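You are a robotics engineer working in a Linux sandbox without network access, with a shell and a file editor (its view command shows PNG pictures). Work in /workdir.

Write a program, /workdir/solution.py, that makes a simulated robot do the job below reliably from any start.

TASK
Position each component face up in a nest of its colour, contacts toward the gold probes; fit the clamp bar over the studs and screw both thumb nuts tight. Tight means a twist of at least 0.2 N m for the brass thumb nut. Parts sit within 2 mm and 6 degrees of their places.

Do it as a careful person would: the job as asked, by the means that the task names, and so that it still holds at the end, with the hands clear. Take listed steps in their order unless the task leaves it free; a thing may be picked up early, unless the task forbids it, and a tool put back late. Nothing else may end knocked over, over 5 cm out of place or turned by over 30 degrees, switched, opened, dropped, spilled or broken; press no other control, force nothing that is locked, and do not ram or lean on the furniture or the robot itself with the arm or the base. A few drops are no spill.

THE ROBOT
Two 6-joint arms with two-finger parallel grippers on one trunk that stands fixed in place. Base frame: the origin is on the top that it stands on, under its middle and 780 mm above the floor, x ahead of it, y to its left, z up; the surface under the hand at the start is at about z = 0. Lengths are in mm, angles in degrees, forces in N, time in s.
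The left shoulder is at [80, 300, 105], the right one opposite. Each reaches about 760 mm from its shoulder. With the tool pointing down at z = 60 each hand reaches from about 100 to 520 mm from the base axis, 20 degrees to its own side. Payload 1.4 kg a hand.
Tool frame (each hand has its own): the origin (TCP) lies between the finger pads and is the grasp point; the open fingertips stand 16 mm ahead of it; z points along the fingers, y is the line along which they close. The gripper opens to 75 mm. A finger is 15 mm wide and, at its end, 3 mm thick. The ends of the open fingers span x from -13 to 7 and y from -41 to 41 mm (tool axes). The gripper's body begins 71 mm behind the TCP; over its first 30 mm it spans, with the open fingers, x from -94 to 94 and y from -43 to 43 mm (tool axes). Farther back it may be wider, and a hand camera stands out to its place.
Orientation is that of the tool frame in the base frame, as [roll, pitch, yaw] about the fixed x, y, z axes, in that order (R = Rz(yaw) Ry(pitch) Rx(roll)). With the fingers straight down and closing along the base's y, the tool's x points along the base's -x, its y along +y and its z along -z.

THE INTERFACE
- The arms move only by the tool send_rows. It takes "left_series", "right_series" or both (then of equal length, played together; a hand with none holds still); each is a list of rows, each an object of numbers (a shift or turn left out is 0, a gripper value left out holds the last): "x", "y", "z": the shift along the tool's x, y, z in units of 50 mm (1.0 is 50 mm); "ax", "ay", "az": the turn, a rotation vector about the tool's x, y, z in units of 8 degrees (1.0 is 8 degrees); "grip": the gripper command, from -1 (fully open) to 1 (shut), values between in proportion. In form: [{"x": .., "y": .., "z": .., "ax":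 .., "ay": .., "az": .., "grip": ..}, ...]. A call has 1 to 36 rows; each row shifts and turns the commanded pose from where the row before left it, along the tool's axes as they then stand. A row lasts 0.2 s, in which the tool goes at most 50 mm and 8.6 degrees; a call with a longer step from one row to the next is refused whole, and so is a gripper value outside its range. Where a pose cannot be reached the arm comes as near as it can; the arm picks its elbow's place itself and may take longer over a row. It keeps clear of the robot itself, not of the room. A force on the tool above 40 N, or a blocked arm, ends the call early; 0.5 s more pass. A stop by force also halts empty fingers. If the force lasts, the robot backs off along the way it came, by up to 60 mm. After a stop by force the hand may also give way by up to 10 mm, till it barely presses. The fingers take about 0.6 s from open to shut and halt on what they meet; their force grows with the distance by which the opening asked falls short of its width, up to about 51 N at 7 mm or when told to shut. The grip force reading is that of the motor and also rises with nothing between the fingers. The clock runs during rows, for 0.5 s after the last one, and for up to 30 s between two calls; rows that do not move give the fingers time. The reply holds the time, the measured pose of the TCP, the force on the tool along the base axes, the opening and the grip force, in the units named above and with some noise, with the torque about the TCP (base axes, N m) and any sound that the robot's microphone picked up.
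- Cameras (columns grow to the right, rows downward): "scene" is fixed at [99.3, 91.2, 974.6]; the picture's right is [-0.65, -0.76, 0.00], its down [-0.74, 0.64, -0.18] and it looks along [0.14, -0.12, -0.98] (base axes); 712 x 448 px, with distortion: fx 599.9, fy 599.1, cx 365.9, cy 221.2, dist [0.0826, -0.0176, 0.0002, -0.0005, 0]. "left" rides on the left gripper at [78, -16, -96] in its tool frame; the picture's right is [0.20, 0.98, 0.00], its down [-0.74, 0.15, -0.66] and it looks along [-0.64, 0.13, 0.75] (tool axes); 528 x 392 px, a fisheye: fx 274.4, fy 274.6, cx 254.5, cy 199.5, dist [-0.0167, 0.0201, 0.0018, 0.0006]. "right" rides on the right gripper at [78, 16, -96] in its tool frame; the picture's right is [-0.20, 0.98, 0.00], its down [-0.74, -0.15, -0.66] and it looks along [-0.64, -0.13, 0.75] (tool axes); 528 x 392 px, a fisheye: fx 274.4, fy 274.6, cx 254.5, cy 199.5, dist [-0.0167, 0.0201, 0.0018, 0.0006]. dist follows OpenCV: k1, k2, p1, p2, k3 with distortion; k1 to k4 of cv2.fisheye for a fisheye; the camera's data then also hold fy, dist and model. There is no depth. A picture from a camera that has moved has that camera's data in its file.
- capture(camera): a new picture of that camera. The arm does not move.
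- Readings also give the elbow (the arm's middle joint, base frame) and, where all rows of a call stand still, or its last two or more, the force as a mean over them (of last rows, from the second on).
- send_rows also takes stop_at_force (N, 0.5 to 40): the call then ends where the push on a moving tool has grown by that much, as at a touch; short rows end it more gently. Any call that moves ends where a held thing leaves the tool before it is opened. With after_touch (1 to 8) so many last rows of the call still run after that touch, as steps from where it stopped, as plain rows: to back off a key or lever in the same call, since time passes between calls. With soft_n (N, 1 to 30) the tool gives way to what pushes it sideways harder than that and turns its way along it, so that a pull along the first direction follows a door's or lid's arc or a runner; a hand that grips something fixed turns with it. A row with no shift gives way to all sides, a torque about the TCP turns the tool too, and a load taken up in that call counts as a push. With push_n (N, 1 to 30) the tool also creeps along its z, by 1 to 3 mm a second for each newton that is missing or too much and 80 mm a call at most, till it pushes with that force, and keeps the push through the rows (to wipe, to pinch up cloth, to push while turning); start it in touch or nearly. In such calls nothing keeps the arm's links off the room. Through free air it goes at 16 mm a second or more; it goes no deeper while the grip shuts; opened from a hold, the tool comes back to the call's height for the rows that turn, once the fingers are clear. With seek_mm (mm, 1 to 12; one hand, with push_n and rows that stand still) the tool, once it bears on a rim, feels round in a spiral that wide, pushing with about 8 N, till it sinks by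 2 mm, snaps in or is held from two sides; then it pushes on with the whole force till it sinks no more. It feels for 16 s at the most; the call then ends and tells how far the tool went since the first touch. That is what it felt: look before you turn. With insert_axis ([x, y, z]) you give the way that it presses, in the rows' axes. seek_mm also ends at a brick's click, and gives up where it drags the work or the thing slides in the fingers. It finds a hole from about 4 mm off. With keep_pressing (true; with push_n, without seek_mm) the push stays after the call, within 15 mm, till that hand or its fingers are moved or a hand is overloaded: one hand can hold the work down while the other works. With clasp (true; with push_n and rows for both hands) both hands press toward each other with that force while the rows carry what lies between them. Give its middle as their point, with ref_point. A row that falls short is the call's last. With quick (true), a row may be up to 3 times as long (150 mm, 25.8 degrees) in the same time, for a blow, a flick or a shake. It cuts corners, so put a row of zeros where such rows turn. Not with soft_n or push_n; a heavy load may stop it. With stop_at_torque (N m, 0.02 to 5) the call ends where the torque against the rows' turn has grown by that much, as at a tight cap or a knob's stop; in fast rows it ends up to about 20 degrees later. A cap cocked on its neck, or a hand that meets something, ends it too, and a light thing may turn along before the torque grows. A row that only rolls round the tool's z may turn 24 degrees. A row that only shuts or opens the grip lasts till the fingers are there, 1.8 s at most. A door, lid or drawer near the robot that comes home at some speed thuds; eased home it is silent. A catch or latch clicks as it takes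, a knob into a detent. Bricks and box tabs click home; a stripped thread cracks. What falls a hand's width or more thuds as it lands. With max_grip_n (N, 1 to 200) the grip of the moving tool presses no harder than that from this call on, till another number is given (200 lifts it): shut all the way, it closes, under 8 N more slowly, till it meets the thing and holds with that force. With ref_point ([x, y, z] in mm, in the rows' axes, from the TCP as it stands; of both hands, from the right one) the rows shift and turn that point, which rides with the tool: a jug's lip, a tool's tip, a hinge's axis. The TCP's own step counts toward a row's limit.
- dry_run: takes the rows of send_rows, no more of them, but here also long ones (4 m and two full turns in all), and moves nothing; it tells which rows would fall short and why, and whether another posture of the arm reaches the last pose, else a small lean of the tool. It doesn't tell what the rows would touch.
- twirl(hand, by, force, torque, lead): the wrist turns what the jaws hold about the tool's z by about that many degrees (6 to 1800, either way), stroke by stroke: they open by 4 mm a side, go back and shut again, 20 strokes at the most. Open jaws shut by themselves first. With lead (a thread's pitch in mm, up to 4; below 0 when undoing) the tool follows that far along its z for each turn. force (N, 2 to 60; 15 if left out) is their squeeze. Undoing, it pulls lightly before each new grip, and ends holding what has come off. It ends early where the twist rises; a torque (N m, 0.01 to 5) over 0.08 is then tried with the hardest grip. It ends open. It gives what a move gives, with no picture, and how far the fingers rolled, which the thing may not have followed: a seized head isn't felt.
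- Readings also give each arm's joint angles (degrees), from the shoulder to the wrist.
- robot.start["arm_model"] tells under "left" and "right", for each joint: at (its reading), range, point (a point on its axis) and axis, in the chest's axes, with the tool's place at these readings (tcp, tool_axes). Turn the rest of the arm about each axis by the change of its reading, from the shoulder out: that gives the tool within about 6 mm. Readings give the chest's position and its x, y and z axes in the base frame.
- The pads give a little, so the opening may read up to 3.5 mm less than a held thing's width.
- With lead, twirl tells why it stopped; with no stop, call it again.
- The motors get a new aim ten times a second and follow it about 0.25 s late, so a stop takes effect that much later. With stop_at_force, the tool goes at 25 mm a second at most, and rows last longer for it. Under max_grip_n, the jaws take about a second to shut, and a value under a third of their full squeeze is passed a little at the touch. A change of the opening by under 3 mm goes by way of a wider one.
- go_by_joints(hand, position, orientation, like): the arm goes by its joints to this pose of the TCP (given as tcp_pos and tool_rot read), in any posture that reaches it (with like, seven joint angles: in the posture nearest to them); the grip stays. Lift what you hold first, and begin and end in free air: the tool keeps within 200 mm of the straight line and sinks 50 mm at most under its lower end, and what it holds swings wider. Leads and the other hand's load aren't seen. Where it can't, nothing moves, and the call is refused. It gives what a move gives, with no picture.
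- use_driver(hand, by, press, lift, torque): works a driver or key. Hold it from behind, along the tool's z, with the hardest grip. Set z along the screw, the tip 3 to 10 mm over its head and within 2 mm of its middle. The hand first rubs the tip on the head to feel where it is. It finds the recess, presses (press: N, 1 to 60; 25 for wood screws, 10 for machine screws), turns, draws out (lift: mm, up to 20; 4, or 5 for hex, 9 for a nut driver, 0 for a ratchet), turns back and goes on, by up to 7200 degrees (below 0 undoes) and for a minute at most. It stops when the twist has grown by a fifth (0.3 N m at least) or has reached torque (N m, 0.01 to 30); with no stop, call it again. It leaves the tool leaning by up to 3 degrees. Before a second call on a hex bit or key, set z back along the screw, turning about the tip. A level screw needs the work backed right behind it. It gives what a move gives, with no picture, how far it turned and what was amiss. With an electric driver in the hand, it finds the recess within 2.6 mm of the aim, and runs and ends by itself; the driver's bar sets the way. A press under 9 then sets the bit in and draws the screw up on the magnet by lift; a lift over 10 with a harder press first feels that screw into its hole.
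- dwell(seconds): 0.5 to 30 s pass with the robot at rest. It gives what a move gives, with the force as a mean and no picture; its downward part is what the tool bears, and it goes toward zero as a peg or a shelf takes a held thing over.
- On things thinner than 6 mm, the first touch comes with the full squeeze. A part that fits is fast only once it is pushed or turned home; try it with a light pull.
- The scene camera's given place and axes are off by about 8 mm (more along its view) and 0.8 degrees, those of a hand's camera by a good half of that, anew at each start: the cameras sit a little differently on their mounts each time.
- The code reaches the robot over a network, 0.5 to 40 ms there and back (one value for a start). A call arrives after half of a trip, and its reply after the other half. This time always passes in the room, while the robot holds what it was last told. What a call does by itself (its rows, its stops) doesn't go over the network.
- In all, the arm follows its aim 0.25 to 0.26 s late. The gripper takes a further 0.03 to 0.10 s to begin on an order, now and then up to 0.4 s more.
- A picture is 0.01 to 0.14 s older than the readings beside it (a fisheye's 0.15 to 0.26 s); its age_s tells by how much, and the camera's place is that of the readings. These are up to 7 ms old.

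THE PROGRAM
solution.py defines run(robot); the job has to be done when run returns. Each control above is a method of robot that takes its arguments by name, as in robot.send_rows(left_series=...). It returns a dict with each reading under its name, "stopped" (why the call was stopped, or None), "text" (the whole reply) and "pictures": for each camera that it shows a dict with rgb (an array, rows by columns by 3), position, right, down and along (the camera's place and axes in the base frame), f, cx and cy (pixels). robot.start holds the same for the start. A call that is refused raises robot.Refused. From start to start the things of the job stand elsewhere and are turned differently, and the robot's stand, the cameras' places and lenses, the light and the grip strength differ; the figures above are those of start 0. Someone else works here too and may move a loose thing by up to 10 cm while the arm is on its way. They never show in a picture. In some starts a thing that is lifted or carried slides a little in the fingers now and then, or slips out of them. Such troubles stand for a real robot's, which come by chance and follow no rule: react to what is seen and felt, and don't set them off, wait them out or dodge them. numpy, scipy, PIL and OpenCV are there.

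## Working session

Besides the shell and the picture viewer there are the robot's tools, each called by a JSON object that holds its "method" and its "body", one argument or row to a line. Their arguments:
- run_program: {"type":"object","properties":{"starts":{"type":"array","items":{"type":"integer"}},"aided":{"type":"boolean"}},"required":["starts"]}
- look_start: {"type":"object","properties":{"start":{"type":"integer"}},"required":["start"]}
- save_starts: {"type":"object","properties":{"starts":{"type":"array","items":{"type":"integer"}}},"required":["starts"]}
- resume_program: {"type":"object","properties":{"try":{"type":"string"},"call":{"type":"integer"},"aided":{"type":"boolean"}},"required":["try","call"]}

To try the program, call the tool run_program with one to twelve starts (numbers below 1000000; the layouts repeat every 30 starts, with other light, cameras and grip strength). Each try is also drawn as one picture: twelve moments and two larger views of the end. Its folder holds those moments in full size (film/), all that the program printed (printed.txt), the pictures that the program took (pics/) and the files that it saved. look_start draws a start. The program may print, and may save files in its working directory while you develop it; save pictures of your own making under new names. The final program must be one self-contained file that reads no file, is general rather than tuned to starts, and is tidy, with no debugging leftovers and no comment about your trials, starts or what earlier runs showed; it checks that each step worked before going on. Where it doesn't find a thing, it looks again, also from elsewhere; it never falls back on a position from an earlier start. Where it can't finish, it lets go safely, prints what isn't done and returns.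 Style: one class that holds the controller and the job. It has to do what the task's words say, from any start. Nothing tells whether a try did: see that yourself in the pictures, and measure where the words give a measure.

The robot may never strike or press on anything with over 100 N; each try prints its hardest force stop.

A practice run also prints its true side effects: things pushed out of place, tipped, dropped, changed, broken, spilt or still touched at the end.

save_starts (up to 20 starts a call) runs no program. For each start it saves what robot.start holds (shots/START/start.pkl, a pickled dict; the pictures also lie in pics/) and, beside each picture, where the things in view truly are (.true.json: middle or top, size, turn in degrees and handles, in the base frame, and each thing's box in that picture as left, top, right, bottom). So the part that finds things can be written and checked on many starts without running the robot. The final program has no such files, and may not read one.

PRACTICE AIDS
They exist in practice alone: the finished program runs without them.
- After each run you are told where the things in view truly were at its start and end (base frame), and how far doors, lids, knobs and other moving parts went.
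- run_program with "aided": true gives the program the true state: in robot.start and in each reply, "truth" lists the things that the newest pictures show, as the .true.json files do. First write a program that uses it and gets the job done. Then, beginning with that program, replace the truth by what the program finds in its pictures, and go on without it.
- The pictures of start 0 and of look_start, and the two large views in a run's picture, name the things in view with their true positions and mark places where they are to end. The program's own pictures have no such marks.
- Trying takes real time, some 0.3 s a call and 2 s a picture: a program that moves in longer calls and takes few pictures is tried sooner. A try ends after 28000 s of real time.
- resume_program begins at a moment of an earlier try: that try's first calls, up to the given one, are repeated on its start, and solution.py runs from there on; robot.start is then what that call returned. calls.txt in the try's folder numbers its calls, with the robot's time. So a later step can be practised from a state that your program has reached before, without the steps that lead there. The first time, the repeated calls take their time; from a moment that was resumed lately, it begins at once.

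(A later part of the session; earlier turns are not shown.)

```bash
cd /workdir && cat src/a_base.py
```

```text
"""Seat six components in the test fixture, fit the clamp bar and tighten both thumb nuts.

Lengths are in mm and angles in degrees. A pose is a 4 x 4 matrix in the world frame: the base
frame, tied to where the scene camera shows the fixture. Each hand is calibrated against the
fixture and its own fingers, and every grasp and fit is then guided by that hand's camera.
A thing's own frame has its origin in the middle of its underside.
"""
import contextlib
import itertools
from types import SimpleNamespace as Record

import cv2
import numpy as np
from numpy.linalg import inv, norm
from scipy.optimize import least_squares
from scipy.spatial.transform import Rotation
from scipy.special import erf

# The fixture: x runs through the studs, the probes stand along y = 0.
PLATE = np.array([91.7, 51.8, 17.5])        # half length, half width, top
NEST = np.array([15.3, 16.3])               # half sizes of a nest block
NEST_FLOOR, GUIDE_TOP = 26.0, 29.2
NESTS = [(x, y) for x in (-42.0, 0.0, 42.0) for y in (-22.6, 22.6)]
STUD_X, COLLAR_TOP, STUD_TOP = 76.0, 32.6, 57.0

# The loose parts: half length, half width, top. The fingers close along a part's y.
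SIZE = {"component": np.array([13.0, 12.0, 6.0]),
        "bar": np.array([88.0, 20.0, 10.0]),
        "nut": np.array([13.0, 13.0, 17.0])}
# On a component, whose contacts lie toward its -x: from x, to x, half width.
LABEL, CONTACT = (-7.1, 12.1, 11.12), (-13.0, -8.55, 1.85)
LABEL_TOP, CONTACT_PITCH = 6.6, 7.0
# The rims of a thumb nut: radius and height.
HUB, HEAD = [(7.0, 0.0), (7.0, 6.0)], [(12.1, 6.0), (12.5, 6.5), (12.5, 16.5), (12.1, 17.0)]
HOLE_RADIUS, BAR_HOLE = 3.1, 3.3

# Colours: range of hue, least saturation, and a typical RGB value.
COLOURS = {"red": (-20, 15, 0.45, (170, 48, 42)),
           "yellow": (40, 62, 0.6, (200, 162, 40)),
           "blue": (205, 240, 0.4, (45, 80, 155)),
           "green": (100, 143, 0.34, (45, 110, 58))}
NEST_COLOURS, BIN_COLOURS, BIN_TOP = ("red", "yellow", "blue"), ("green", "red"), 60.0

# The +y finger of a shut gripper, in tool axes: three cross-sections from the tip upward.
FINGER = np.array([[5.9, 0, 13.9], [6.4, 2.7, 14.5], [-4.0, 2.2, 13.0], [-4.6, 0, 13.8],
                   [4.7, 0, -12.1], [6.5, 7.6, -13.3], [-19.0, 7.0, -10.0], [-18.9, 0.3, -1.4],
                   [9.7, 0, -58.0], [6.6, 25.4, -56.0], [-38.0, 18.0, -42.0], [-45.9, 0.3, -42.0]])
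# The undersides of the gripper's body and of its camera: middle and half sizes.
UNDERSIDES = [((-44, 0, -62), (50, 45)), ((78, 0, -80), (16, 32))]
TIP = 14.5                                  # fingertips ahead of the TCP
FULL_OPENING = 75.0
STRAIGHT_ELBOW = 20.0                       # the elbow is kept bent beyond this reading
LENS_BLUR = 1.2                             # pixels
UP = np.array([0.0, 0.0, 1.0])


class Trouble(Exception):
    """A step did not work out."""


# ------------------------------------------------------------------------------- geometry

def pose(x=0.0, y=0.0, z=0.0, rx=0.0, ry=0.0, rz=0.0):
    """The pose with this shift and rotation vector."""
    result = np.eye(4)
    result[:3, :3] = cv2.Rodrigues(np.radians([rx, ry, rz]))[0]
    result[:3, 3] = x, y, z
    return result


def unpose(frame):
    """Shift and rotation vector of a pose."""
    return np.r_[frame[:3, 3], Rotation.from_matrix(frame[:3, :3]).as_rotvec(degrees=True)]


def apply(frame, points):
    return np.asarray(points, float) @ frame[:3, :3].T + frame[:3, 3]


def unit(vectors):
    return vectors / (norm(vectors, axis=-1, keepdims=True) + 1e-12)


def wrap(angle):
    return (angle + 180) % 360 - 180


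def yaw_of(frame):
    return np.degrees(np.arctan2(frame[1, 0], frame[0, 0]))


def tilt_of(frame):
    return np.degrees(np.arccos(np.clip(frame[2, 2], -1, 1)))


def between(start, end, share):
    return start @ pose(*unpose(inv(start) @ end) * share)


def corners(size):
    return np.array(list(itertools.product((-size[0], size[0]), (-size[1], size[1]), (0, size[2]))))


def circle(count):
    angles = np.arange(count) * 2 * np.pi / count
    return np.c_[np.cos(angles), np.sin(angles), np.zeros(count)]


def clearance(points, solids):
    """How far points stay from upright convex solids (below 0: how deep they are in one)."""
    ways = np.r_[circle(120), [UP]].T
    reaches = points @ ways
    return min(((reaches - (solid @ ways).max(0)).max(1).min() for solid in solids), default=np.inf)


def longest_run(values, test):
    """The longest stretch of consecutive values that pass a test."""
    return max((list(run) for passed, run in itertools.groupby(values, test) if passed), key=len, default=[])


def refine(residuals, found, prior, spread, noise, rounds=3, worth=50):
    """Robust Gauss-Newton steps on a pose that is expected within spread of prior.

    All residuals together count as no more than worth independent ones.
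    """
    spread = np.asarray(spread, float)
    for _ in range(rounds):
        now = residuals(found)
        slope = np.array([residuals(found @ pose(*step)) - now for step in np.eye(6) * 0.02]) / 0.02
        weighted = slope / (noise ** 2 + now ** 2) * min(1.0, worth / max(len(now), 1))
        pull = weighted @ now + unpose(inv(prior) @ found) / spread ** 2
        found = found @ pose(*-np.linalg.solve(weighted @ slope.T + np.diag(spread ** -2), pull))
    return found


# -------------------------------------------------------------------------------- cameras

def given_pose(picture):
    """The camera's pose as the robot reports it."""
    frame = pose(*picture["position"])
    axes = np.c_[picture["right"], picture["down"], picture["along"]]
    frame[:3, :3] = Rotation.from_matrix(axes).as_matrix()
    return frame


def make_view(picture, frame, balance=1.0):
    """A picture with its pose, its linear light and a mask of the pixels that show the room."""
    rgb = (np.asarray(picture["rgb"]) / 255 * balance).astype(np.float32)
    free = np.zeros(rgb.shape[:2], np.uint8)
    free[4:-4, 4:-4] = 1
    return Record(lens=picture, pose=frame, rgb=rgb, light=rgb ** 2.2, free=free,
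                  on_hand=picture["model"] == "fisheye")


def pixels(view, points):
    """Where world points appear in the picture."""
    lens, k = view.lens, view.lens["dist"]
    x, y, z = np.moveaxis(apply(inv(view.pose), points), -1, 0)
    if view.on_hand:
        radius = np.hypot(x, y) + 1e-9
        angle = np.arctan2(radius, z)
        scale = angle * np.polyval([k[3], k[2], k[1], k[0], 1], angle ** 2) / radius
        u, v = x * scale, y * scale
    else:
        x, y = x / z, y / z
        square = x * x + y * y
        scale = np.polyval([k[4], k[1], k[0], 1], square)
        u = x * scale + 2 * k[2] * x * y + k[3] * (square + 2 * x * x)
        v = y * scale + 2 * k[3] * x * y + k[2] * (square + 2 * y * y)
    return np.stack([lens["f"] * u + lens["cx"], lens["fy"] * v + lens["cy"]], -1)


def rays(view, spots):
    """World directions of the lines of sight through pixels."""
    lens = view.lens
    matrix = np.array([[lens["f"], 0, lens["cx"]], [0, lens["fy"], lens["cy"]], [0, 0, 1]])
    model = cv2.fisheye if view.on_hand else cv2
    flat = model.undistortPoints(np.array(spots, float).reshape(-1, 1, 2), matrix,
                                 np.array(lens["dist"], float)).reshape(-1, 2)
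    return np.c_[flat, np.ones(len(flat))] @ view.pose[:3, :3].T


def on_plane(view, directions, plane):
    """Where lines of sight meet the z = 0 plane of a pose, in that pose's x and y."""
    eye = apply(inv(plane), view.pose[:3, 3])
    directions = directions @ plane[:3, :3]
    return eye[:2] - directions[:, :2] * (abs(eye[2]) / np.minimum(directions[:, 2:] * np.sign(eye[2]), -1e-3))


def sample(image, spots):
    """Interpolated values of an image at pixels."""
    spots = np.asarray(spots, np.float32)
    grid = spots.reshape(len(spots), -1, 2)
    values = cv2.remap(image, grid[..., 0], grid[..., 1], cv2.INTER_LINEAR)
    return values.reshape(spots.shape[:-1] + image.shape[2:])


def plane_grid(half_x, half_y, step):
    x, y = np.meshgrid(np.arange(-half_x, half_x + step / 2, step),
                       np.arange(-half_y, half_y + step / 2, step))
    return np.stack([x, y, np.zeros_like(x)], -1)


def masked(view, solids, margin=3):
    """The view without the pixels that these convex solids cover."""
    free = view.free.copy()
    for points in solids:
        points = (points[:, None] + points[None]).reshape(-1, 3) / 2
        hull = cv2.convexHull(np.round(pixels(view, points)).astype(np.int32))
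        cv2.fillConvexPoly(free, hull, 0)
        cv2.polylines(free, [hull], True, 0, max(2 * margin, 1))
    return Record(**{**vars(view), "free": free})


def brass_mask(rgb):
    """The pixels that show brass, in light or shade, with its glints."""
    warm, blue = np.minimum(rgb[..., 0], rgb[..., 1]), rgb[..., 2]
    brass = ((warm - blue) / np.clip(warm + blue, 0.15, 0.8) > 0.26).astype(np.uint8)
    glints = (warm > 0.75) & (cv2.morphologyEx(blue, cv2.MORPH_TOPHAT, np.ones((15, 15))) > 0.15)
    return cv2.morphologyEx(brass | glints & cv2.dilate(brass, np.ones((9, 9))), cv2.MORPH_CLOSE, np.ones((5, 5)))


def colour_mask(rgb, colour):
    smooth = cv2.GaussianBlur(rgb, (0, 0), 0.7)
    if colour == "brass":
        return brass_mask(smooth)
    low, high, least, _ = COLOURS[colour]
    hue, saturation, value = cv2.split(cv2.cvtColor(smooth, cv2.COLOR_RGB2HSV))
    return (((hue - low) % 360 < high - low) & (saturation > least) & (value > 0.12)).astype(np.uint8)


# ------------------------------------------------------------------------------- outlines
# An outline is a set of edge points in a thing's frame, each with the edge's direction, the
# direction out of the thing, and the colour weights that fall across it (zeros: any change).

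def outline(points, along, outward, weights=(0, 0, 0)):
    return np.stack(np.broadcast_arrays(points, along, outward, weights), 1).astype(float)


def flat_outline(points, outward, weights=(0, 0, 0)):
    return outline(points, np.cross(outward, UP), outward, weights)


def rectangle(centre, half, shares, weights=(0, 0, 0)):
    """Outline of a level rectangle, with points at these shares of each half side."""
    sides = [(np.array(out), np.cross(out, UP)) for out in ((1, 0, 0), (-1, 0, 0), (0, 1, 0), (0, -1, 0))]
    return np.concatenate([
        flat_outline(centre + (out + np.outer(shares, along)) * [half[0], half[1], 0], out, weights)
        for out, along in sides])


def chroma(colour):
    """Colour weights that give this colour a high value and any grey none."""
    typical = (np.array(COLOURS[colour][3]) / 255) ** 2.2
    return unit(typical - typical.mean())


def edge_pixels(view, frame, edges):
    """Pixels of an outline, and its outward normals in the picture."""
    points, along, outward, _ = np.moveaxis(edges, 1, 0)
    spots = pixels(view, apply(frame, points))
    normals = unit(pixels(view, apply(frame, points + 0.1 * along)) - spots)[:, ::-1] * [1, -1]
    side = ((pixels(view, apply(frame, points + 0.1 * outward)) - spots) * normals).sum(1)
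    return spots, normals * np.sign(side)[:, None]


def find_edges(view, spots, normals, weights, reach):
    """Offsets along the normals to the strongest edge within reach, and which are real edges."""
    steps = np.arange(-reach - 1.5, reach + 1.6, 0.5)
    lines = spots[:, None] + steps[:, None] * normals[:, None]
    across = (normals[:, ::-1] * [1, -1])[:, None]
    smooth = cv2.GaussianBlur(view.light, (0, 0), 0.7)
    profile = sum(sample(smooth, lines + shift * across) for shift in (-1, 0, 1)) / 3
    fall, steps = profile[:, :-4] - profile[:, 4:], steps[3:-3]
    score = np.where(weights.any(1)[:, None], (fall * weights[:, None]).sum(-1), norm(fall, axis=-1))
    before, here, after = score[:, :-2], score[:, 1:-1], score[:, 2:]
    strength = here / np.sqrt(profile[:, 3:-3].mean(-1) + 0.005) * ((here >= before) & (here >= after))
    best = np.arange(len(spots)), np.argmax(strength * np.exp(-0.5 * (steps / reach) ** 2), 1)
    bend = np.minimum((before - 2 * here + after)[best], -1e-9)
    return steps[best[1]] + np.clip(0.25 * (before - after)[best] / bend, -1, 1), strength[best] > 0.035


def fit_outline(view, edges_at, prior, spread, reaches=(8, 4, 2)):
    """Fit a pose to the picture's edges. Gives it with the share and number of points that agree."""
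    found = prior
    for reach in reaches:
        edges = edges_at(found)
        spots, normals = edge_pixels(view, found, edges)
        shown = sample(view.free, spots) > 0 if len(edges) else np.zeros(0, bool)
        if shown.sum() < 12:
            return prior, 0.0, 0
        edges, spots, normals = edges[shown], spots[shown], normals[shown]
        offsets, real = find_edges(view, spots, normals, edges[:, 3], reach)
        points, seen, normals = edges[real, 0], (spots + offsets[:, None] * normals)[real], normals[real]

        def residuals(frame):
            return ((pixels(view, apply(frame, points)) - seen) * normals).sum(1)

        found = refine(residuals, found, prior, spread, reach / 5)
    agree = int((np.abs(residuals(found)) < 0.9).sum())
    return found, agree / shown.sum(), agree


# -------------------------------------------------------------------------------- fingers

def finger_solids(opening):
    """The fingers as four convex pieces, in tool axes."""
    return [(FINGER[first:first + 8] + [0, opening / 2, 0]) * [1, side, 1]
            for side in (-1, 1) for first in (0, 4)]


def hand_points(opening):
    """Points all over the fingers, and points all over the rest of the hand's underside."""
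    fingers = [solid[:, None] * share + solid * (1 - share)
               for solid in finger_solids(opening) for share in (0.25, 0.5)]
    rest = [(plane_grid(*half, 10) + middle).reshape(-1, 3) for middle, half in UNDERSIDES]
    return np.reshape(fingers, (-1, 3)), np.concatenate(rest)


def finger_outline(view, tool, opening):
    pieces = []
    for solid in finger_solids(opening):
        seen = apply(inv(view.pose) @ tool, solid)
        hull = cv2.convexHull((seen[:, :2] / seen[:, 2:]).astype(np.float32), returnPoints=False).ravel()
        for a, b in zip(hull, np.roll(hull, -1)):
            if a // 4 != b // 4 or solid[[a, b], 2].min() > 0:
                count = int(norm(solid[b] - solid[a]) / 2.5) + 2
                points = solid[a] + np.outer((np.arange(count) + 0.5) / count, solid[b] - solid[a])
                points = points[points[:, 2] > -40]
                pieces.append(outline(points, unit(solid[b] - solid[a]), unit(points - solid.mean(0)),
                                      -unit(np.ones(3))))
    return np.concatenate(pieces)


def fit_mount(view, opening):
    """The camera's true pose in the tool frame, from a view posed at its nominal place there."""
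    edges = finger_outline(view, np.eye(4), opening)
    normals = edge_pixels(view, np.eye(4), edges)[1]
    shifts = np.array(list(itertools.product(np.arange(-15, 15.1, 1.5), repeat=3)))
    spots = pixels(view, edges[:, 0] + shifts[:, None])
    smooth = cv2.GaussianBlur(view.rgb, (0, 0), 1.0)
    rise = sample(smooth, spots + 2.5 * normals) - sample(smooth, spots - 2.5 * normals)
    start = pose(*shifts[np.clip(rise, -0.03, 0.08).sum((1, 2)).argmax()])
    tool, share, _ = fit_outline(view, lambda frame: finger_outline(view, frame, opening), start,
                                 [5, 5, 5, 0.3, 0.3, 0.3], (6, 3, 2))
    return inv(tool) @ view.pose, share


# -------------------------------------------------------------------------------- fixture

def blobs(view, colour, height):
    """Patches of a colour as they would lie at this height: centre, short and long side, fill."""
    mask = colour_mask(view.rgb, colour) & view.free
    width = 5 if view.on_hand else 3
    mask = cv2.morphologyEx(mask, cv2.MORPH_OPEN, np.ones((width, width), np.uint8))
    found = []
    for contour in cv2.findContours(mask, cv2.RETR_EXTERNAL, cv2.CHAIN_APPROX_NONE)[0]:
        rim = contour[:, 0] + 0.5 * unit(contour[:, 0] - contour[:, 0].mean(0))
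        rim = on_plane(view, rays(view, rim), pose(z=height)).astype(np.float32)
        centre, sides, _ = cv2.minAreaRect(rim)
        found.append(Record(colour=colour, centre=np.array(centre), short=min(sides), long=max(sides),
                            fill=cv2.contourArea(rim) / max(sides[0] * sides[1], 1), contour=contour[:, 0]))
    return found


def spot_fixture(view, near=None, covered=False):
    """The fixture's rough pose from the pattern of its nests, or None.

    Of the two poses that fit, it is the one turned more like near. Covered means that the bar is on.
    """
    centres = np.array([blob.centre for colour in NEST_COLOURS for blob in blobs(view, colour, NEST_FLOOR)
                        if blob.short > (12 if covered else 22) and 25 < blob.long < 52])
    nests, best, least = np.array(NESTS) @ [1, 1.28j if covered else 1j], None, 30.0
    centres = centres.reshape(-1, 2) @ [1, 1j]
    for a, b in itertools.permutations(centres, 2):
        for first, second in itertools.combinations(nests, 2):
            turn = (b - a) / (second - first)
            if abs(abs(turn) - 1) < 0.15:
                middle = a - turn * first
                miss = np.abs((middle + turn * nests)[:, None] - centres).min(1).clip(max=10).sum()
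                if miss < least:
                    best, least = pose(middle.real, middle.imag, rz=np.angle(turn, deg=True)), miss
    if best is not None and near is not None and abs(yaw_of(inv(near) @ best)) > 90:
        return best @ pose(rz=180)
    return best


def align_nests(view, fixture, colours):
    """The fixture's pose, shifted to where the view shows the outer ends of its nests."""
    shifts, patch, score = plane_grid(46, 46, 2).reshape(-1, 1, 3), plane_grid(14, 7, 3.5).reshape(-1, 3), 0
    for (x, y), colour in zip(NESTS, colours):
        points = shifts + apply(fixture, patch + [x, 1.35 * y, GUIDE_TOP])
        score = score + sample(colour_mask(view.rgb, colour), pixels(view, points)).mean(1)
    return pose(*shifts[score >= 0.95 * score.max()].mean((0, 1))) @ fixture


def nest_colours(view, fixture):
    floors = [pixels(view, apply(fixture @ pose(x, y, NEST_FLOOR), plane_grid(9, 9, 3))) for x, y in NESTS]
    masks = {colour: colour_mask(view.rgb, colour) for colour in NEST_COLOURS}
    return [max(masks, key=lambda colour: sample(masks[colour], floor).sum()) for floor in floors]


def white_balance(view, fixture):
    """Channel gains that make the fixture's plate grey."""
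    points = rectangle(PLATE[2] * UP, (78, 46), np.linspace(-1, 1, 15))[:, 0]
    colours = sample(cv2.blur(view.rgb, (3, 3)), pixels(view, apply(fixture, points))) + 1e-3
    return np.clip(np.median(colours.mean(1, keepdims=True) / colours, 0), 0.8, 1.25)


def behind_boxes(points, eye, boxes):
    """Which points are hidden from the eye by boxes, each a lowest and a highest corner."""
    crossings = (np.asarray(boxes, float)[None] - points[:, None, None]) / (eye - points + 1e-9)[:, None, None]
    enter, leave = crossings.min(2).max(-1), crossings.max(2).min(-1)
    return ((leave > enter) & (leave > 0.004)).any(1)


def box(x, y, bottom, size):
    return [[x - size[0], y - size[1], bottom], [x + size[0], y + size[1], bottom + size[2]]]


def fixture_outline(view, frame, colours, loaded):
    """The edges of the plate and the nests that show; loaded lists the boxes of what is on them."""
    pieces = [rectangle(PLATE[2] * UP, PLATE, np.linspace(-0.95, 0.95, 26))]
    boxes = [box(0, 0, 0, (60, 4, 29))] + list(loaded)
    for side in (-1, 1):
        boxes += [box(side * STUD_X, 0, 0, (9, 9, COLLAR_TOP + 1)), box(side * STUD_X, 0, 0, (5, 5, STUD_TOP))]
    for (x, y), colour in zip(NESTS, colours):
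        boxes += [box(x, y, 0, (*NEST, NEST_FLOOR)), box(x, 0, 27, (9, 10, 4))]
        pieces.append(rectangle((x, y, GUIDE_TOP), NEST + 0.2, (-0.85, -0.75, 0.75, 0.85), chroma(colour)))
        if all(norm(np.mean(each, 0)[:2] - (x, y)) > 1 for each in loaded):
            pieces.append(rectangle((x, y, NEST_FLOOR), NEST, np.linspace(-0.36, 0.36, 7), chroma(colour)))
    edges = np.concatenate(pieces)
    eye = apply(inv(frame), view.pose[:3, 3])
    return edges[~behind_boxes(edges[:, 0] + 0.05 * edges[:, 2], eye, boxes)]
```

```bash
cd /workdir && sed -n 520,830p src/d_job.py
```

```text
        found, quality = fit_part(plain, part.kind, expected, [3, 0.5, 3, 0.5, 1 if small else 6, 0.5])
        first = quality  # dev
        if quality < SURE[part.kind]:
            found, quality = max((fit_part(plain, part.kind, expected @ pose(x, 0, -2, ry=tilt), [3, 1, 3, 2, 6, 2])
                                  for x in (-8, -4, 0, 4, 8) for tilt in (-10, 0, 10)), key=lambda pair: pair[1])
        log("   in hand", unpose(inv(expected) @ found), round(first, 3), round(quality, 3), self.read("gripper_width"))  # dev
        if quality < SURE[part.kind] - 0.1:
            raise Trouble("it has shifted in the fingers")
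        found = inv(tool) @ found
        if small:
            was, label = (frame @ pose(z=LABEL_TOP) for frame in (part.in_hand, found))
            label = self.along_sight(label, (was - label)[2, 3])
            found = pose(*(label - was)[:3, 3]) @ part.in_hand
        part.in_hand, self.seen = found, self.seen_fixture(view)

    def release(self, gap):
        part, self.held = self.held, None
        part.pose = self.tool() @ part.in_hand
        self.jaws(max(2 * SIZE[part.kind][1], self.read("gripper_width")) + gap)

    def put_down(self, part, finishes=()):
        """Set the part in the hand down on a bare spot of the table."""
        self.rise()
        for spot in self.free_spots(part, finishes):
            log("  spot", unpose(spot))  # dev
            tool = self.resting_tool(part, spot)
            arrived = self.travel(tool)
            self.check_hold()
            view = masked(self.look(), [apply(self.tool() @ part.in_hand, corners(SIZE[part.kind]))], 10)
            spots = pixels(view, self.footprint(part, spot))
            shown = sample(cv2.erode(view.free, np.ones((15, 15))), spots)
            blocked = np.mean(shown > sample(bare_mask(view, self.ground), spots))
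            log("  blocked", blocked)  # dev
            if arrived and blocked < 0.03:
                self.move(pose(z=10) @ tool, stride=20.0)
                self.nudge(pose(z=-2) @ tool, stride=4.0)
                self.release(13.0)
                self.move(self.tool() @ pose(z=-15))
                return
        raise Trouble("there is no room to put it down")

    def fetch(self, part):
        """Get a part into a hand in a grasp that suits its place, by way of the table if need be."""
        for _ in range(ATTEMPTS):
            view = self.find(part)
            pick = self.plan(part, view)
            for _ in range(ATTEMPTS):
                self.use(pick.arm)
                if self.can_go(part.pose @ pick.grasp.tool):
                    break
                pick = self.plan(part, view)
            else:
                raise Trouble("it lies where no hand can take it")
            symmetric = part.kind != "component"
            spin = pose(rz=pick.grasp.yaw * symmetric)
            part.pose = part.pose @ spin
            self.pick(part, inv(spin) @ pick.grasp.tool, pick.grasp.opening)
            if pick.finish:
                part.place = pick.finish.place @ pose(rz=pick.finish.grasp.yaw * symmetric)
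                return
            self.put_down(part, pick.finishes)
        raise Trouble("no grasp was found that suits its place")

    # ---- fitting

    def over_place(self, height, x=0.0, y=0.0):
        """The tool pose that has the held part at this offset from its place."""
        return self.seen @ self.held.place @ pose(x, y, height) @ inv(self.held.in_hand)

    def offset(self):
        """How far the held part is from its place, along that place's axes."""
        return (inv(self.seen @ self.held.place) @ self.tool() @ self.held.in_hand)[:3, 3]

    def feel_depth(self):
        """Rest the held component on top of the guides, which tells how deep it sits in the fingers."""
        part, entry = self.held, ENTRY["component"]
        self.move(self.over_place(entry + 6, 3.5, 3.0), stride=20.0)
        self.nudge(self.over_place(entry - 7, 3.5, 3.0), stride=4.0)
        self.watch()
        log("    felt", self.offset(), self.read("ft_force"), truth(self))  # dev
        part.in_hand = self.along_sight(part.in_hand, np.clip(self.offset()[2] - entry, -5, 7))

    def jiggle(self, way):
        """Twist and tap the held part where it bears on a rim, while urging it along a way."""
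        part = self.held
        start, twist = self.arm.command @ part.in_hand, np.degrees(0.8 / SIZE[part.kind][0])
        steps = [pose(*way * (0.5 + count / 6), 4 * (count % 2 == 0), rz=twist * (-1) ** count) for count in range(6)]
        self.play([start @ step @ inv(part.in_hand) for step in np.repeat([*steps, pose(*way / 2)], 2, 0)])

    def press_below(self, height, aim, watched):
        """Press the held part toward its place. Tells whether it came below a height over that place."""
        self.nudge(self.over_place(height - 5.5, aim), stride=4.0)
        for count in range(3):
            if count:
                lack = [aim, 0] - self.offset()[:2]
                log("  JIGGLE")  # dev
                self.jiggle(np.clip(lack, -3, 3) + 1.5 * unit(lack))
            if watched:
                self.watch()
            log("    at", self.offset(), self.read("ft_force"), truth(self))  # dev
            if self.offset()[2] < height:
                return True
        return False

    def insert(self):
        """Lower the held part into its place, trying again while it catches on the rim."""
        kind, self.seen = self.held.kind, self.fixture
        entry, stages = ENTRY[kind], STAGES[kind]
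        self.travel(self.over_place(entry + 10))
        self.watch()
        for aim in np.array([0, 0, 0.8, -0.8]) + 0.3 * (kind == "component"):
            log("  AIM", aim)  # dev
            if 180 - tilt_of(self.over_place(0)) > MOST_LEAN:
                raise Trouble("it sits too far askew in the fingers")
            if kind == "component":
                self.feel_depth()
            if not self.move(self.over_place(entry + 9), stride=20.0):
                raise Trouble("the hand did not get to its place")
            for above in (6.0, 3.5, 1.5):
                if above > 3:
                    self.watch()
                self.nudge(self.over_place(entry + above, aim))
            if all(self.press_below(stage, aim, stage == stages[0]) for stage in stages):
                return
        raise Trouble("it does not go into its place")

    def gap_under(self, view, nut, seat):
        """How far above the bar a view shows a nut on its stud; None if it does not show it there."""
        view = self.without_lookalikes(view, nut)
        found, quality = max((fit_part(view, "nut", seat @ pose(z=gap), [0.03, 0.03, 3, 0.02, 0.02, 0.02])
                              for gap in (2, 9)), key=lambda pair: pair[1])
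        gap = (inv(seat) @ found)[2, 3]
        log("  gap", round(gap, 2), round(quality, 2), unpose(inv(self.tool()) @ found)[:3])  # dev
        return max(gap, 0.0) if quality > SURE["nut"] - 0.15 and -3 < gap < ENTRY["nut"] + 2 else None

    def shows_in_place(self, view, part):
        place = self.seen_fixture(view) @ part.place
        if part.kind == "nut":
            return self.gap_under(view, part, place) is not None
        found, quality = fit_part(view, part.kind, place, [1, 1, 1, 3, 3, 3])
        miss = unpose(inv(place) @ found)
        # A component that rides on the guides lies to one side and is raised on that side.
        riding = np.abs(miss[:2] / 1.5 + [-miss[4] / 7, miss[3] / 7]).max() * (part.kind == "component")
        log("  check", part.name, miss, round(quality, 2), round(riding, 2), truth(self, part))  # dev
        return quality > SURE[part.kind] - 0.05 and riding < 1.1 and np.all(np.abs(miss) < [2, 2, 2.5, 4.5, 4.5, 5])

    def confirm(self, part, view):
        """Check a fitted part, from elsewhere too if this view leaves a doubt; else count it as loose."""
        spot = (self.fixture @ part.place)[:3, 3]
        views = itertools.chain([view], (self.look_down_on(spot, turn) for turn in (-40, 40)))
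        if not any(self.shows_in_place(each, part) for each in views):
            self.fitted = [other for other in self.fitted if other is not part]
            raise Trouble(f"the {part.name} does not sit in its place")

    def fell_into_place(self, part):
        """Whether a part that left the fingers over the fixture sits in one of its free places."""
        if part.pose is None or not self.at_fixture(part.pose):
            return False
        view = self.look_down_on(self.fixture[:3, 3])
        for place in self.free_places(part):
            part.place = place
            if self.shows_in_place(view, part):
                return True
        return False

    def fit(self, part):
        """Bring a part to its place and let go of it."""
        if any(other is part for other in self.fitted):
            return
        log("FIT", part.name)  # dev
        if not self.fell_into_place(part):
            self.fetch(part)
            self.insert()
            self.release(9.0)
            self.move(pose(z=20) @ self.tool(), stride=10.0)
        self.fitted.append(part)
        self.confirm(part, self.look())

    def check_all(self, parts):
        """See that these parts are all still in their places, and put back what is not."""
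        for part in parts:
            self.fit(part)
        view = self.look_down_on(self.fixture[:3, 3])
        for part in parts:
            self.confirm(part, view)

    # ---- screwing

    def stroke_yaws(self, nut):
        """Put the better arm to work on a nut, and give the tool's yaws along one stroke of it."""
        stud = (self.fixture @ nut.place)[:3, 3]

        def tool(yaw, above=0.0):
            return pointing_down(*stud + (GRIP_HEIGHT["nut"] + TIP + above) * UP, yaw)

        def in_reach(arm):
            return longest_run(bearing(arm, stud) + np.arange(96, -97, -8), lambda yaw: min(
                reach_margin(arm, tool(yaw, above)) for above in (0, 25)) > 2)

        self.use(max(self.arms, key=lambda arm: len(in_reach(arm)) * (2 if arm is self.arm else 1)))
        self.rise()
        yaws = longest_run(in_reach(self.arm), lambda yaw: self.can_go(tool(yaw, -3)))
        log("  yaws", self.arm.hand, np.array(yaws)[[0, -1]] - bearing(self.arm, stud))  # dev
        if len(yaws) < 5:
            raise Trouble("no hand has room to turn it")
        return yaws

    def twist(self, last_yaw):
        """Turn the gripped nut on in small steps while it resists. Gives the greatest twist it held."""
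        start, twists = self.tool(), [0.0]
        room = (yaw_of(start @ pose(ry=180)) - last_yaw + 20) % 360 - 20
        for angle in np.arange(3, min(room, 75), 3):
            self.move(start @ pose(rz=angle))
            twists.append(self.read("ft_torque")[2])
            if min(twists[-2:]) > FIRM or (len(twists) > 4 and max(twists[-4:]) < SNUG / 2):
                break
        log("  twist", twists)  # dev
        return np.minimum(twists, np.roll(twists, 1)).max()

    def tighten(self, nut):
        """Run a nut down its stud, stroke by stroke, and twist it tight on the bar."""
        self.fit(nut)
        yaws, opening = self.stroke_yaws(nut), 2 * SIZE["nut"][1] + 16
        seat, gap, holds = self.fixture @ nut.place, ENTRY["nut"] / 2, []

        def tool(yaw, above):
            return pointing_down(*seat[:3, 3] + (gap + GRIP_HEIGHT["nut"] + TIP + above) * UP, yaw)

        def sweep(way, above, **options):
            return self.play([nominal_pose(self.arm, tool(yaw, above)) for yaw in way], **options)

        self.travel(tool(yaws[0], 14), opening=opening)
        self.nudge(tool(yaws[0], 14))
        for _ in range(int(12 * 360 / (yaws[0] - yaws[-1]))):
            self.keep_step()
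            view = self.look()
            seat = self.seen_fixture(view) @ nut.place
            gap = self.gap_under(view, nut, seat)
            if gap is None:
                self.confirm(nut, view)
                raise Trouble("it was lost from view")
            if holds and (holds[-1] > FIRM or len(holds) > 1):
                if gap > 2.5:
                    raise Trouble("it is stiff before it meets the bar")
                return
            now = yaw_of(self.tool() @ pose(ry=180))
            sweep(yaws[np.argmin(np.abs(wrap(yaws - now)))::-1], 0.5)
            self.jaws(0.0, max_grip_n=200)
            if not sweep(yaws, -3.0, stop_at_torque=SNUG) or self.read("ft_torque")[2] > SNUG:
                held = self.twist(yaws[-1])
                holds += [held] * int(held > TIGHT)
            log("   turned", self.read("ft_force"), self.read("ft_torque"), self.read("gripper_width"))  # dev
            self.play([read_pose(self.reading, self.arm.hand)], opening=opening)
        raise Trouble("it does not come tight")

    # ---- the whole job

    def recover(self):
        """After trouble: see how things stand now, with nothing left in the hand."""
        if not self.held and self.read("gripper_width") < 30:
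            self.jaws(36.0)
        self.look_at_scene()
        if self.held:
            self.put_down(self.held)

    def attempt(self, title, step, *arguments):
        """Do a step, and again after any trouble. Tells whether it worked."""
        for count in range(ATTEMPTS):
            try:
                if count:
                    self.recover()
                step(*arguments)
                mark(self, "s%d" % self.robot.n)  # dev
                return True
            except (Trouble, self.robot.Refused) as trouble:
                print(f"{title}: {trouble}")
                log("TROUBLE", title, trouble)  # dev
        return False

    def steps(self):
        """The steps of the job in their order: a title, a method and its arguments."""
        def part(kind, name, places, colour=None):
            return Record(kind=kind, name=name, colour=colour, places=places, pose=None)

        nests = [pose(x, y, NEST_FLOOR, rz=90 * np.sign(y)) for x, y in NESTS]
        components = [part("component", f"{colour} component",
                           [nest for nest, own in zip(nests, self.colours) if own == colour], colour)
                      for colour in self.colours]
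        steps = [(f"seating a {each.name}", self.fit, each) for each in components]
        steps.append(("checking the components", self.check_all, components))
        steps.append(("fitting the clamp bar", self.fit, part("bar", "clamp bar", [pose(z=COLLAR_TOP)])))
        studs = [pose(x, 0, COLLAR_TOP + SIZE["bar"][2]) for x in (-STUD_X, STUD_X)]
        return steps + [("tightening a thumb nut", self.tighten, part("nut", "thumb nut", studs)) for _ in studs]

    def run(self):
        if not self.attempt("finding the fixture", self.look_at_scene):
            print("Not done: the whole job.")
            return
        steps = self.steps()
        while steps and self.attempt(*steps[0]):
            steps.pop(0)
        self.attempt("clearing the hands", self.recover)
        print("Not done: " + ", ".join(step[0] for step in steps) + "." if steps else "Done.")


def run(robot):
    Job(robot).run()
```

```bash
cd /workdir && cat src/b_parts.py; cat dev/exp_tuck.py; cat dev/lib.py; cat dev/harness.py
```

```text
# ---------------------------------------------------------------------------------- parts

def hull_points(kind):
    """Points whose convex hull is the part."""
    if kind != "nut":
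        return corners(SIZE[kind])
    return np.concatenate([circle(16) * r + z * UP for r, z in HUB + HEAD])


def at_rest(view, kind, frame):
    """A loose part's fitted pose, made level if it nearly is, and drawn nearer if it is in the table."""
    frame = pose(*frame[:3, 3], rz=yaw_of(frame)) if tilt_of(frame) < 4 else frame
    sight = view.pose[:3, 3] - frame[:3, 3]
    sunk = max(0.0, -5.0 - apply(frame, hull_points(kind))[:, 2].min())
    return pose(*sight * sunk / sight[2]) @ frame


def pixels_within(view, rim, share):
    """The pixels inside a rim of world points, or None if less than a share of them show the room."""
    hull = cv2.convexHull(np.round(pixels(view, rim)).astype(np.int32))
    spots = np.argwhere(cv2.fillConvexPoly(np.zeros_like(view.free), hull, 1) & view.free)[:, ::-1]
    return spots if len(spots) > max(80, share * cv2.contourArea(hull)) else None


def component_pattern(points, blur, eye):
    """The shapes that make up a component's top at these points, each with a colour of its own.

    They are the body, the contacts, the label with its shading, and what lies beyond three sides.
    """
    def band(axis, low, high, wall=0.0, depth=0.0):
        slope = eye[axis] / eye[2]
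        low, high = low + min(slope, 0) * wall, high + max(slope, 0) * wall
        at = points[:, axis] - slope * depth
        return (erf((at - low) / blur[:, axis]) - erf((at - high) / blur[:, axis])) / 2

    length, width, height = SIZE["component"]
    x, y = points.T / width
    label = band(0, *LABEL[:2]) * band(1, -LABEL[2], LABEL[2])
    contacts = band(0, *CONTACT[:2]) * sum(band(1, at - CONTACT[2], at + CONTACT[2])
                                           for at in (-CONTACT_PITCH, 0, CONTACT_PITCH))
    along = band(0, -length, length, height, LABEL_TOP - height)
    across = band(1, -width, width, height, LABEL_TOP - height)
    shapes = [np.ones(len(x)), contacts, contacts * y]
    shapes += [label * x ** i * y ** j for i in range(3) for j in range(5 - 2 * i)]
    for beyond, way in ((1 - across) * (y < 0), x), ((1 - across) * (y > 0), x), (across * (1 - along) * (x > 0), y):
        shapes += [beyond, beyond * way, beyond * way ** 2]
    return np.transpose(shapes)


def component_match(view, around, blur):
    """A function that tells how the pixels near a pose differ from a component at some pose."""
    length, width, _ = SIZE["component"] + blur + 0.5
    rim = [[x, y, LABEL_TOP] for x in (CONTACT[0] + 1.8, length) for y in (-width, width)]
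    spots = pixels_within(view, apply(around, rim), 0.6)
    if spots is None:
        return None
    columns, rows = spots.T
    light = cv2.GaussianBlur(view.light, (0, 0), np.sqrt(blur ** 2 - LENS_BLUR ** 2) + 0.01)[rows, columns]
    top = pose(z=LABEL_TOP)
    sight, beside, below = (rays(view, spots + step) for step in ((0, 0), (1, 0), (0, 1)))
    here, beside, below = (on_plane(view, lines, around @ top) for lines in (sight, beside, below))
    widths = np.hypot(beside - here, below - here) * blur * np.sqrt(2)
    eye = apply(inv(around @ top), view.pose[:3, 3])

    def match(frame):
        pattern = component_pattern(on_plane(view, sight, frame @ top), widths, eye)
        colours = np.linalg.solve(pattern.T @ pattern + 1e-3 * np.eye(pattern.shape[1]), pattern.T @ light)
        return (light - pattern @ colours).ravel() / np.sqrt(light.var(0).mean() + 1e-9)

    return match


def contact_contrast(view, frame, shifts=(0, 0, 0)):
    """How much whiter the dullest of a component's contacts shows than the gaps between them.

    With several shifts of the pose, it gives a value for each.
    """
    points = apply(frame, [[np.mean(CONTACT[:2]), y * CONTACT_PITCH, LABEL_TOP] for y in (-1, 0, 1, -0.5, 0.5)])
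    white = sample(view.rgb, pixels(view, np.expand_dims(shifts, -2) + points)).min(-1)
    return white[..., :3].min(-1) - white[..., 3:].mean(-1)


def bar_outline():
    """The bar's sides and holes, and a little of its ends, which are easily taken for the plate's."""
    size = SIZE["bar"]
    sides = rectangle(size[2] * UP, size, np.linspace(-0.92, 0.92, 24))[48:]
    ends = rectangle(size[2] * UP, size, np.linspace(-0.8, 0.8, 5))[:10]
    holes = [flat_outline(circle(20) * BAR_HOLE + [x, 0, size[2]], -circle(20), unit(np.ones(3)))
             for x in (-STUD_X, STUD_X)]
    return np.concatenate([sides, ends] + holes)


def brass_share(view, spots):
    """How much of each pixel is brass, with the blur at its edges unmixed."""
    (left, top), (right, bottom) = spots.min(0), spots.max(0) + 1
    light = view.light[top:bottom, left:right]
    mask = colour_mask(view.rgb[top:bottom, left:right], "brass")
    disc = cv2.getStructuringElement(cv2.MORPH_ELLIPSE, (5, 5))
    inner, outer = cv2.erode(mask, disc), cv2.erode(1 - mask, disc)
    brass, other = (cv2.GaussianBlur(light * region[..., None], (0, 0), 2)
                    / (cv2.GaussianBlur(region * 1.0, (0, 0), 2)[..., None] + 1e-9) for region in (inner, outer))
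    share = ((light - other) * (brass - other)).sum(-1) / (((brass - other) ** 2).sum(-1) + 1e-9)
    return np.clip(share, inner, 1 - outer)[spots[:, 1] - top, spots[:, 0] - left]


def nut_match(view, around, blur):
    """A function that tells how the pixels near a pose differ from a nut at some pose."""
    radius, _, top = SIZE["nut"]
    drums = [np.concatenate([circle(32) * r + z * UP for r, z in rims]) for rims in (HUB, HEAD)]
    rim = apply(around, top * 0.6 * UP) + circle(16) @ view.pose[:3, :3].T * (radius + 6)
    spots = pixels_within(view, rim, 0.3)
    if spots is None:
        return None
    face = pose(z=top * (apply(inv(around), view.pose[:3, 3])[2] > 0))
    seen, ways = brass_share(view, spots), circle(32)[:, :2].T
    middle = norm(on_plane(view, rays(view, spots), around @ face), axis=1) < 2 * HOLE_RADIUS
    if middle.any():
        light = view.light[spots[middle, 1], spots[middle, 0]].mean(-1)
        seen[middle] *= np.clip(1.6 * light / (np.percentile(light, 70) + 1e-6) - 0.4, 0, 1)
    reaches = spots @ ways

    def cover(frame, points):
        outside = (reaches - (pixels(view, apply(frame, points)) @ ways).max(0)).max(1)
        return (1 - erf(outside / blur / np.sqrt(2))) / 2

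    def match(frame):
        body = np.maximum(*(cover(frame, drum) for drum in drums))
        return (seen - body * (1 - cover(frame @ face, circle(16) * HOLE_RADIUS))) * 2

    return match


def fit_part(view, kind, prior, spread):
    """A part's pose near prior, and how well the picture bears it out, from 0 to 1."""
    if kind == "bar":
        return fit_outline(view, lambda frame: bar_outline(), prior, spread)[:2]
    found = prior
    for blur, worth in ((2.5, 100), (LENS_BLUR, 1000), (LENS_BLUR, 1000)):
        match = (nut_match if kind == "nut" else component_match)(view, found, blur)
        if match is None:
            return prior, 0.0
        found = refine(match, found, prior, spread, blur / 8, rounds=5, worth=worth)
    if kind == "component" and view.on_hand and contact_contrast(view, found) < 0.02:
        return found, 0.0
    return found, 1 - np.mean(match(found) ** 2)


def guess_components(view, colour, height):
    """Poses with the label on a patch of its colour, which on the fixture may merge with a nest."""
    guesses, mask = [], colour_mask(view.rgb, colour)
    for blob in blobs(view, colour, height + LABEL_TOP):
        if blob.short < 13 or blob.long > (29 if height < PLATE[2] else 90):
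            continue
        play = blob.long // 2 - 8 if blob.long > 29 else 0
        middles = plane_grid(play, play, 1.5).reshape(-1, 3) + [*blob.centre, height]
        if play:
            middles = middles[sample(mask, pixels(view, middles[:, None] + circle(8) * 7 + LABEL_TOP * UP)).all(1)]
        turns = [pose(rz=yaw) @ pose(-np.mean(LABEL[:2])) for yaw in range(0, 360, 5) if len(middles)]
        contrast = np.array([contact_contrast(view, turn, middles) for turn in turns])
        while np.isfinite(contrast).any():
            turn, middle = np.unravel_index(contrast.argmax(), contrast.shape)
            if not play or contrast.max() > 0.05:
                guesses.append(pose(*middles[middle]) @ turns[turn])
            contrast[:, norm(middles - middles[middle], axis=1) < 15] = -np.inf
    return guesses


def guess_nuts(view, height):
    return [pose(*blob.centre, height) for blob in blobs(view, "brass", height + 13)
            if 17 < blob.short and blob.long < 45]


def guess_bars(view, height):
    """Poses at which two dark spots on plain grey lie as far apart as the bar's holes."""
    grid = plane_grid(300, 550, 1.0) + [300, 150, height + SIZE["bar"][2]]
    spots = pixels(view, grid)
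    flat = sample(view.rgb, spots)
    grey = cv2.GaussianBlur(flat.mean(-1), (0, 0), 1.2)
    ring = cv2.circle(np.zeros((17, 17), np.uint8), (8, 8), 8, 1)
    least, most = cv2.erode(grey, ring), cv2.dilate(grey, ring)
    tint = cv2.filter2D(flat, -1, ring / ring.sum())
    depth = (least - grey) / (most + 1e-3) * (tint.min(-1) > 0.72 * tint.max(-1)) * sample(view.free, spots)
    peaks = (depth > 0.12) & (depth == cv2.dilate(depth, np.ones((9, 9))))
    guesses = []
    for a, b in itertools.combinations(grid[peaks], 2):
        if abs(norm(b - a) - 2 * STUD_X) < 9:
            frame = pose(*(a + b)[:2] / 2, height, rz=np.degrees(np.arctan2(b[1] - a[1], b[0] - a[0])))
            top = sample(view.rgb, pixels(view, apply(frame, plane_grid(64, 12, 4) + 10 * UP)))
            if np.mean(top.min(-1) > 0.72 * top.max(-1)) > 0.9:
                guesses.append(frame)
    return guesses


def guess_parts(view, kind, colour, height):
    """Rough poses of whatever in the picture could be such a part lying at this height."""
    if kind == "component":
        return guess_components(view, colour, height)
    return guess_bars(view, height) if kind == "bar" else guess_nuts(view, height)


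def lying_nut(view, guess):
    """The pose and quality of a nut that may stand, be tipped over or lie on its side."""
    found, quality = fit_part(view, "nut", guess, [5, 5, 2, 0.1, 0.1, 0.1])
    if 0.5 < quality < 0.94:
        tips = [pose(z=9, rz=yaw) @ pose(ry=tilt) @ pose(z=-11) for tilt in (47, 90) for yaw in range(0, 360, 60)]
        other, better = max((fit_part(view, "nut", guess @ tip, [3, 3, 3, 12, 6, 12]) for tip in tips),
                            key=lambda pair: pair[1])
        if better > quality + 0.02:
            return other @ pose(rz=np.degrees(np.arctan2(other[2, 1], other[2, 0]))), better
    return found, quality


def locate(view, kind, guess):
    """The pose of a loose part from a rough guess, and the quality of that fit."""
    return lying_nut(view, guess) if kind == "nut" else fit_part(view, kind, guess, [5, 5, 3, 8, 8, 10])


def bare_mask(view, ground):
    """The pixels that show nothing but table, whose colour is ground, or plain green mat."""
    smooth = cv2.GaussianBlur(view.rgb, (0, 0), 1.2) + 0.02
    like_table = (norm(unit(smooth) - unit(ground), axis=-1) < 0.09) & (norm(smooth, axis=-1) > 0.45 * norm(ground))
    hue, saturation, _ = cv2.split(cv2.cvtColor(smooth, cv2.COLOR_RGB2HSV))
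    like_mat = (np.abs(hue - 148) < 22) & (np.abs(saturation - 0.3) < 0.15) & (colour_mask(view.rgb, "green") == 0)
    contrast = cv2.morphologyEx(np.log(smooth), cv2.MORPH_GRADIENT, np.ones((3, 3))).max(-1)
    return ((like_table | like_mat) & (contrast < 0.11)).astype(np.uint8) & view.free


def low_mask(view, ground, known):
    """The pixels that show no big thing other than the known solids."""
    things = masked(view, known).free & (1 - bare_mask(view, ground))
    things = cv2.morphologyEx(things, cv2.MORPH_OPEN, cv2.getStructuringElement(cv2.MORPH_ELLIPSE, (7, 7)))
    _, labels, stats, _ = cv2.connectedComponentsWithStats(things)
    things &= stats[labels, cv2.CC_STAT_AREA] > 2500
    return view.free & cv2.erode(1 - things, np.ones((7, 7)))


def bin_solids(view):
    """The bins as upright solids, each on the ground that its silhouette covers at both foot and rim."""
    solids = []
    for blob in (each for colour in BIN_COLOURS for each in blobs(view, colour, BIN_TOP)):
        if blob.short > 45 and blob.long > 80 and blob.fill > 0.45:
            foot, rim = (cv2.convexHull(on_plane(view, rays(view, blob.contour), pose(z=z)).astype(np.float32))
                         for z in (BIN_TOP / 4, BIN_TOP))
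            area, ground = cv2.intersectConvexConvex(foot, rim)
            if area > 0:
                solids.append(np.concatenate([np.insert(ground[:, 0], 2, z, 1) for z in (0, BIN_TOP)]))
    return solids
import sys
sys.path.insert(0,'/workdir/dev')
from harness import *
import random
class Exp(lib.Job):
    def tuck(s,sx,sy,dip,push,press,tw):
        part=s.held
        def at(back,z,lean,twist=0): return pose(-sx*back,-sy*back,z,rx=-sy*lean,ry=sx*lean)@pose(rz=twist)
        def tool(*a): return s.seen@part.place@at(*a)@inv(part.in_hand)
        if reach_margin(s.arm,tool(2.3,14,dip))<2 or not s.can_go(tool(0,0,dip)): return
        s.move(s.over_place(12),stride=20.0)
        s.move(tool(2.3,12,dip),stride=20.0)
        for z in (9,6):
            s.watch();s.nudge(tool(2.3,z,dip))
        pre=s.offset()*[-sx,-sy,1]
        place=s.arm.command@part.in_hand@inv(at(2.3,6,dip))
        place[2,3]=(nominal_pose(s.arm,tool(0,0,0))@part.in_hand)[2,3]
        way=[(2.3,2,dip,0),(2.3,3-press,dip,0),(2.3,3-press,dip,0)]
        way+=[(b,3-press,dip,tw*(-1)**(k//2)) for k,b in enumerate(np.linspace(1.5,-push,8))]
        way+=[(-push,3-press-3*(1-l),dip*l,tw*(-1)**(k//2)*(0.4+0.6*l)) for k,l in enumerate(np.linspace(1,-0.3,10).clip(0))]
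        way+=[(-push/2,-press,0,0),(-1,-press,0,0)]
        s.play([place@at(*w)@inv(part.in_hand) for w in way])
        s.watch()
        lib.log('TUCK',sx,sy,dip,push,press,tw,pre.round(1),s.offset().round(1),s.read('ft_force'),lib.truth(s))
        return s.offset()[2]<1.5
    def insert(s):
        s.seen=s.fixture;s.travel(s.over_place(13));s.watch();s.feel_depth()
        n=0
        for k in range(60):
            r=s.tuck(random.choice((-1,1)),random.choice((-1,1)),*[(5,4,4.5,2.0),(5,4,4.5,0),(3,3,4.5,2.0)][n%3])
            n+=r is not None
            if n>=12 and r: return
    def steps(s):
        st=super().steps();return [st[0],st[5]]
def run(robot): harness(robot,lambda r:Exp(r).run())
import glob as _g, pickle, json, time, sys, os
for _f in sorted(_g.glob('/workdir/src/[a-z]_*.py')):
    exec(compile(open(_f).read(), _f, 'exec'))
np.set_printoptions(precision=2,suppress=True,linewidth=200)
def truth(job,part=None):
    part=part or job.held;T=[t for t in job.reading.get('truth',[]) if part.name in t['name']]
    at=(job.fixture@part.place)[:2,3]
    T=[t for t in T if norm(t['centre'][:2]-at)<28]
    return 'T'+' '.join('%d/%d'%(t['centre'][2],t['tilt']) for t in T)
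import lib, pickle, traceback, time, copy
from lib import *
class Recorder:
    def __init__(s,robot):
        s.robot=robot;s.start=robot.start;s.Refused=robot.Refused;s.calls=[];s.truth={};s.npic=0;s.n=0
    def __getattr__(s,name):
        def f(**kw):
            try: r=getattr(s.robot,name)(**kw)
            except s.robot.Refused as e:
                s.n+=1;s.calls.append((name,kw,('refused',str(e))));lib.log('REFUSED',name,e);raise
            s.n+=1
            q=dict(r);q['pictures']={k:{a:b for a,b in p.items() if a!='rgb'} for k,p in r.get('pictures',{}).items()}
            s.calls.append((name,kw,q))
            if 'time' in r: s.time=r['time']
            if r.get('truth'): s.truth=r['truth']
            return r
        return f
def harness(robot,main):
    out=open('out.txt','w');rec=Recorder(robot);rec.time=0;t0=time.time()
    def log(*a,**k): print('[%d %.0f]'%(rec.n,rec.time),*a,file=out,flush=True,**k)
    lib.log=log;lib.mark=checkpoint
    try: main(rec)
    except Exception: traceback.print_exc(file=out);traceback.print_exc()
    log('real',round(time.time()-t0),'cpu',round(time.process_time()))
    pickle.dump(dict(start=robot.start,calls=rec.calls),open('log.pkl','wb'))
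def checkpoint(job,name):
    d={k:v for k,v in vars(job).items() if k!='robot' and (k!='scene' or name=='cal')};pickle.dump(d,open(f'cp_{name}.pkl','wb'));lib.log('CHECKPOINT',name)
def restore(robot,path):
    job=Job.__new__(Job);vars(job).update(pickle.load(open(path,'rb')));job.robot=robot;return job
```

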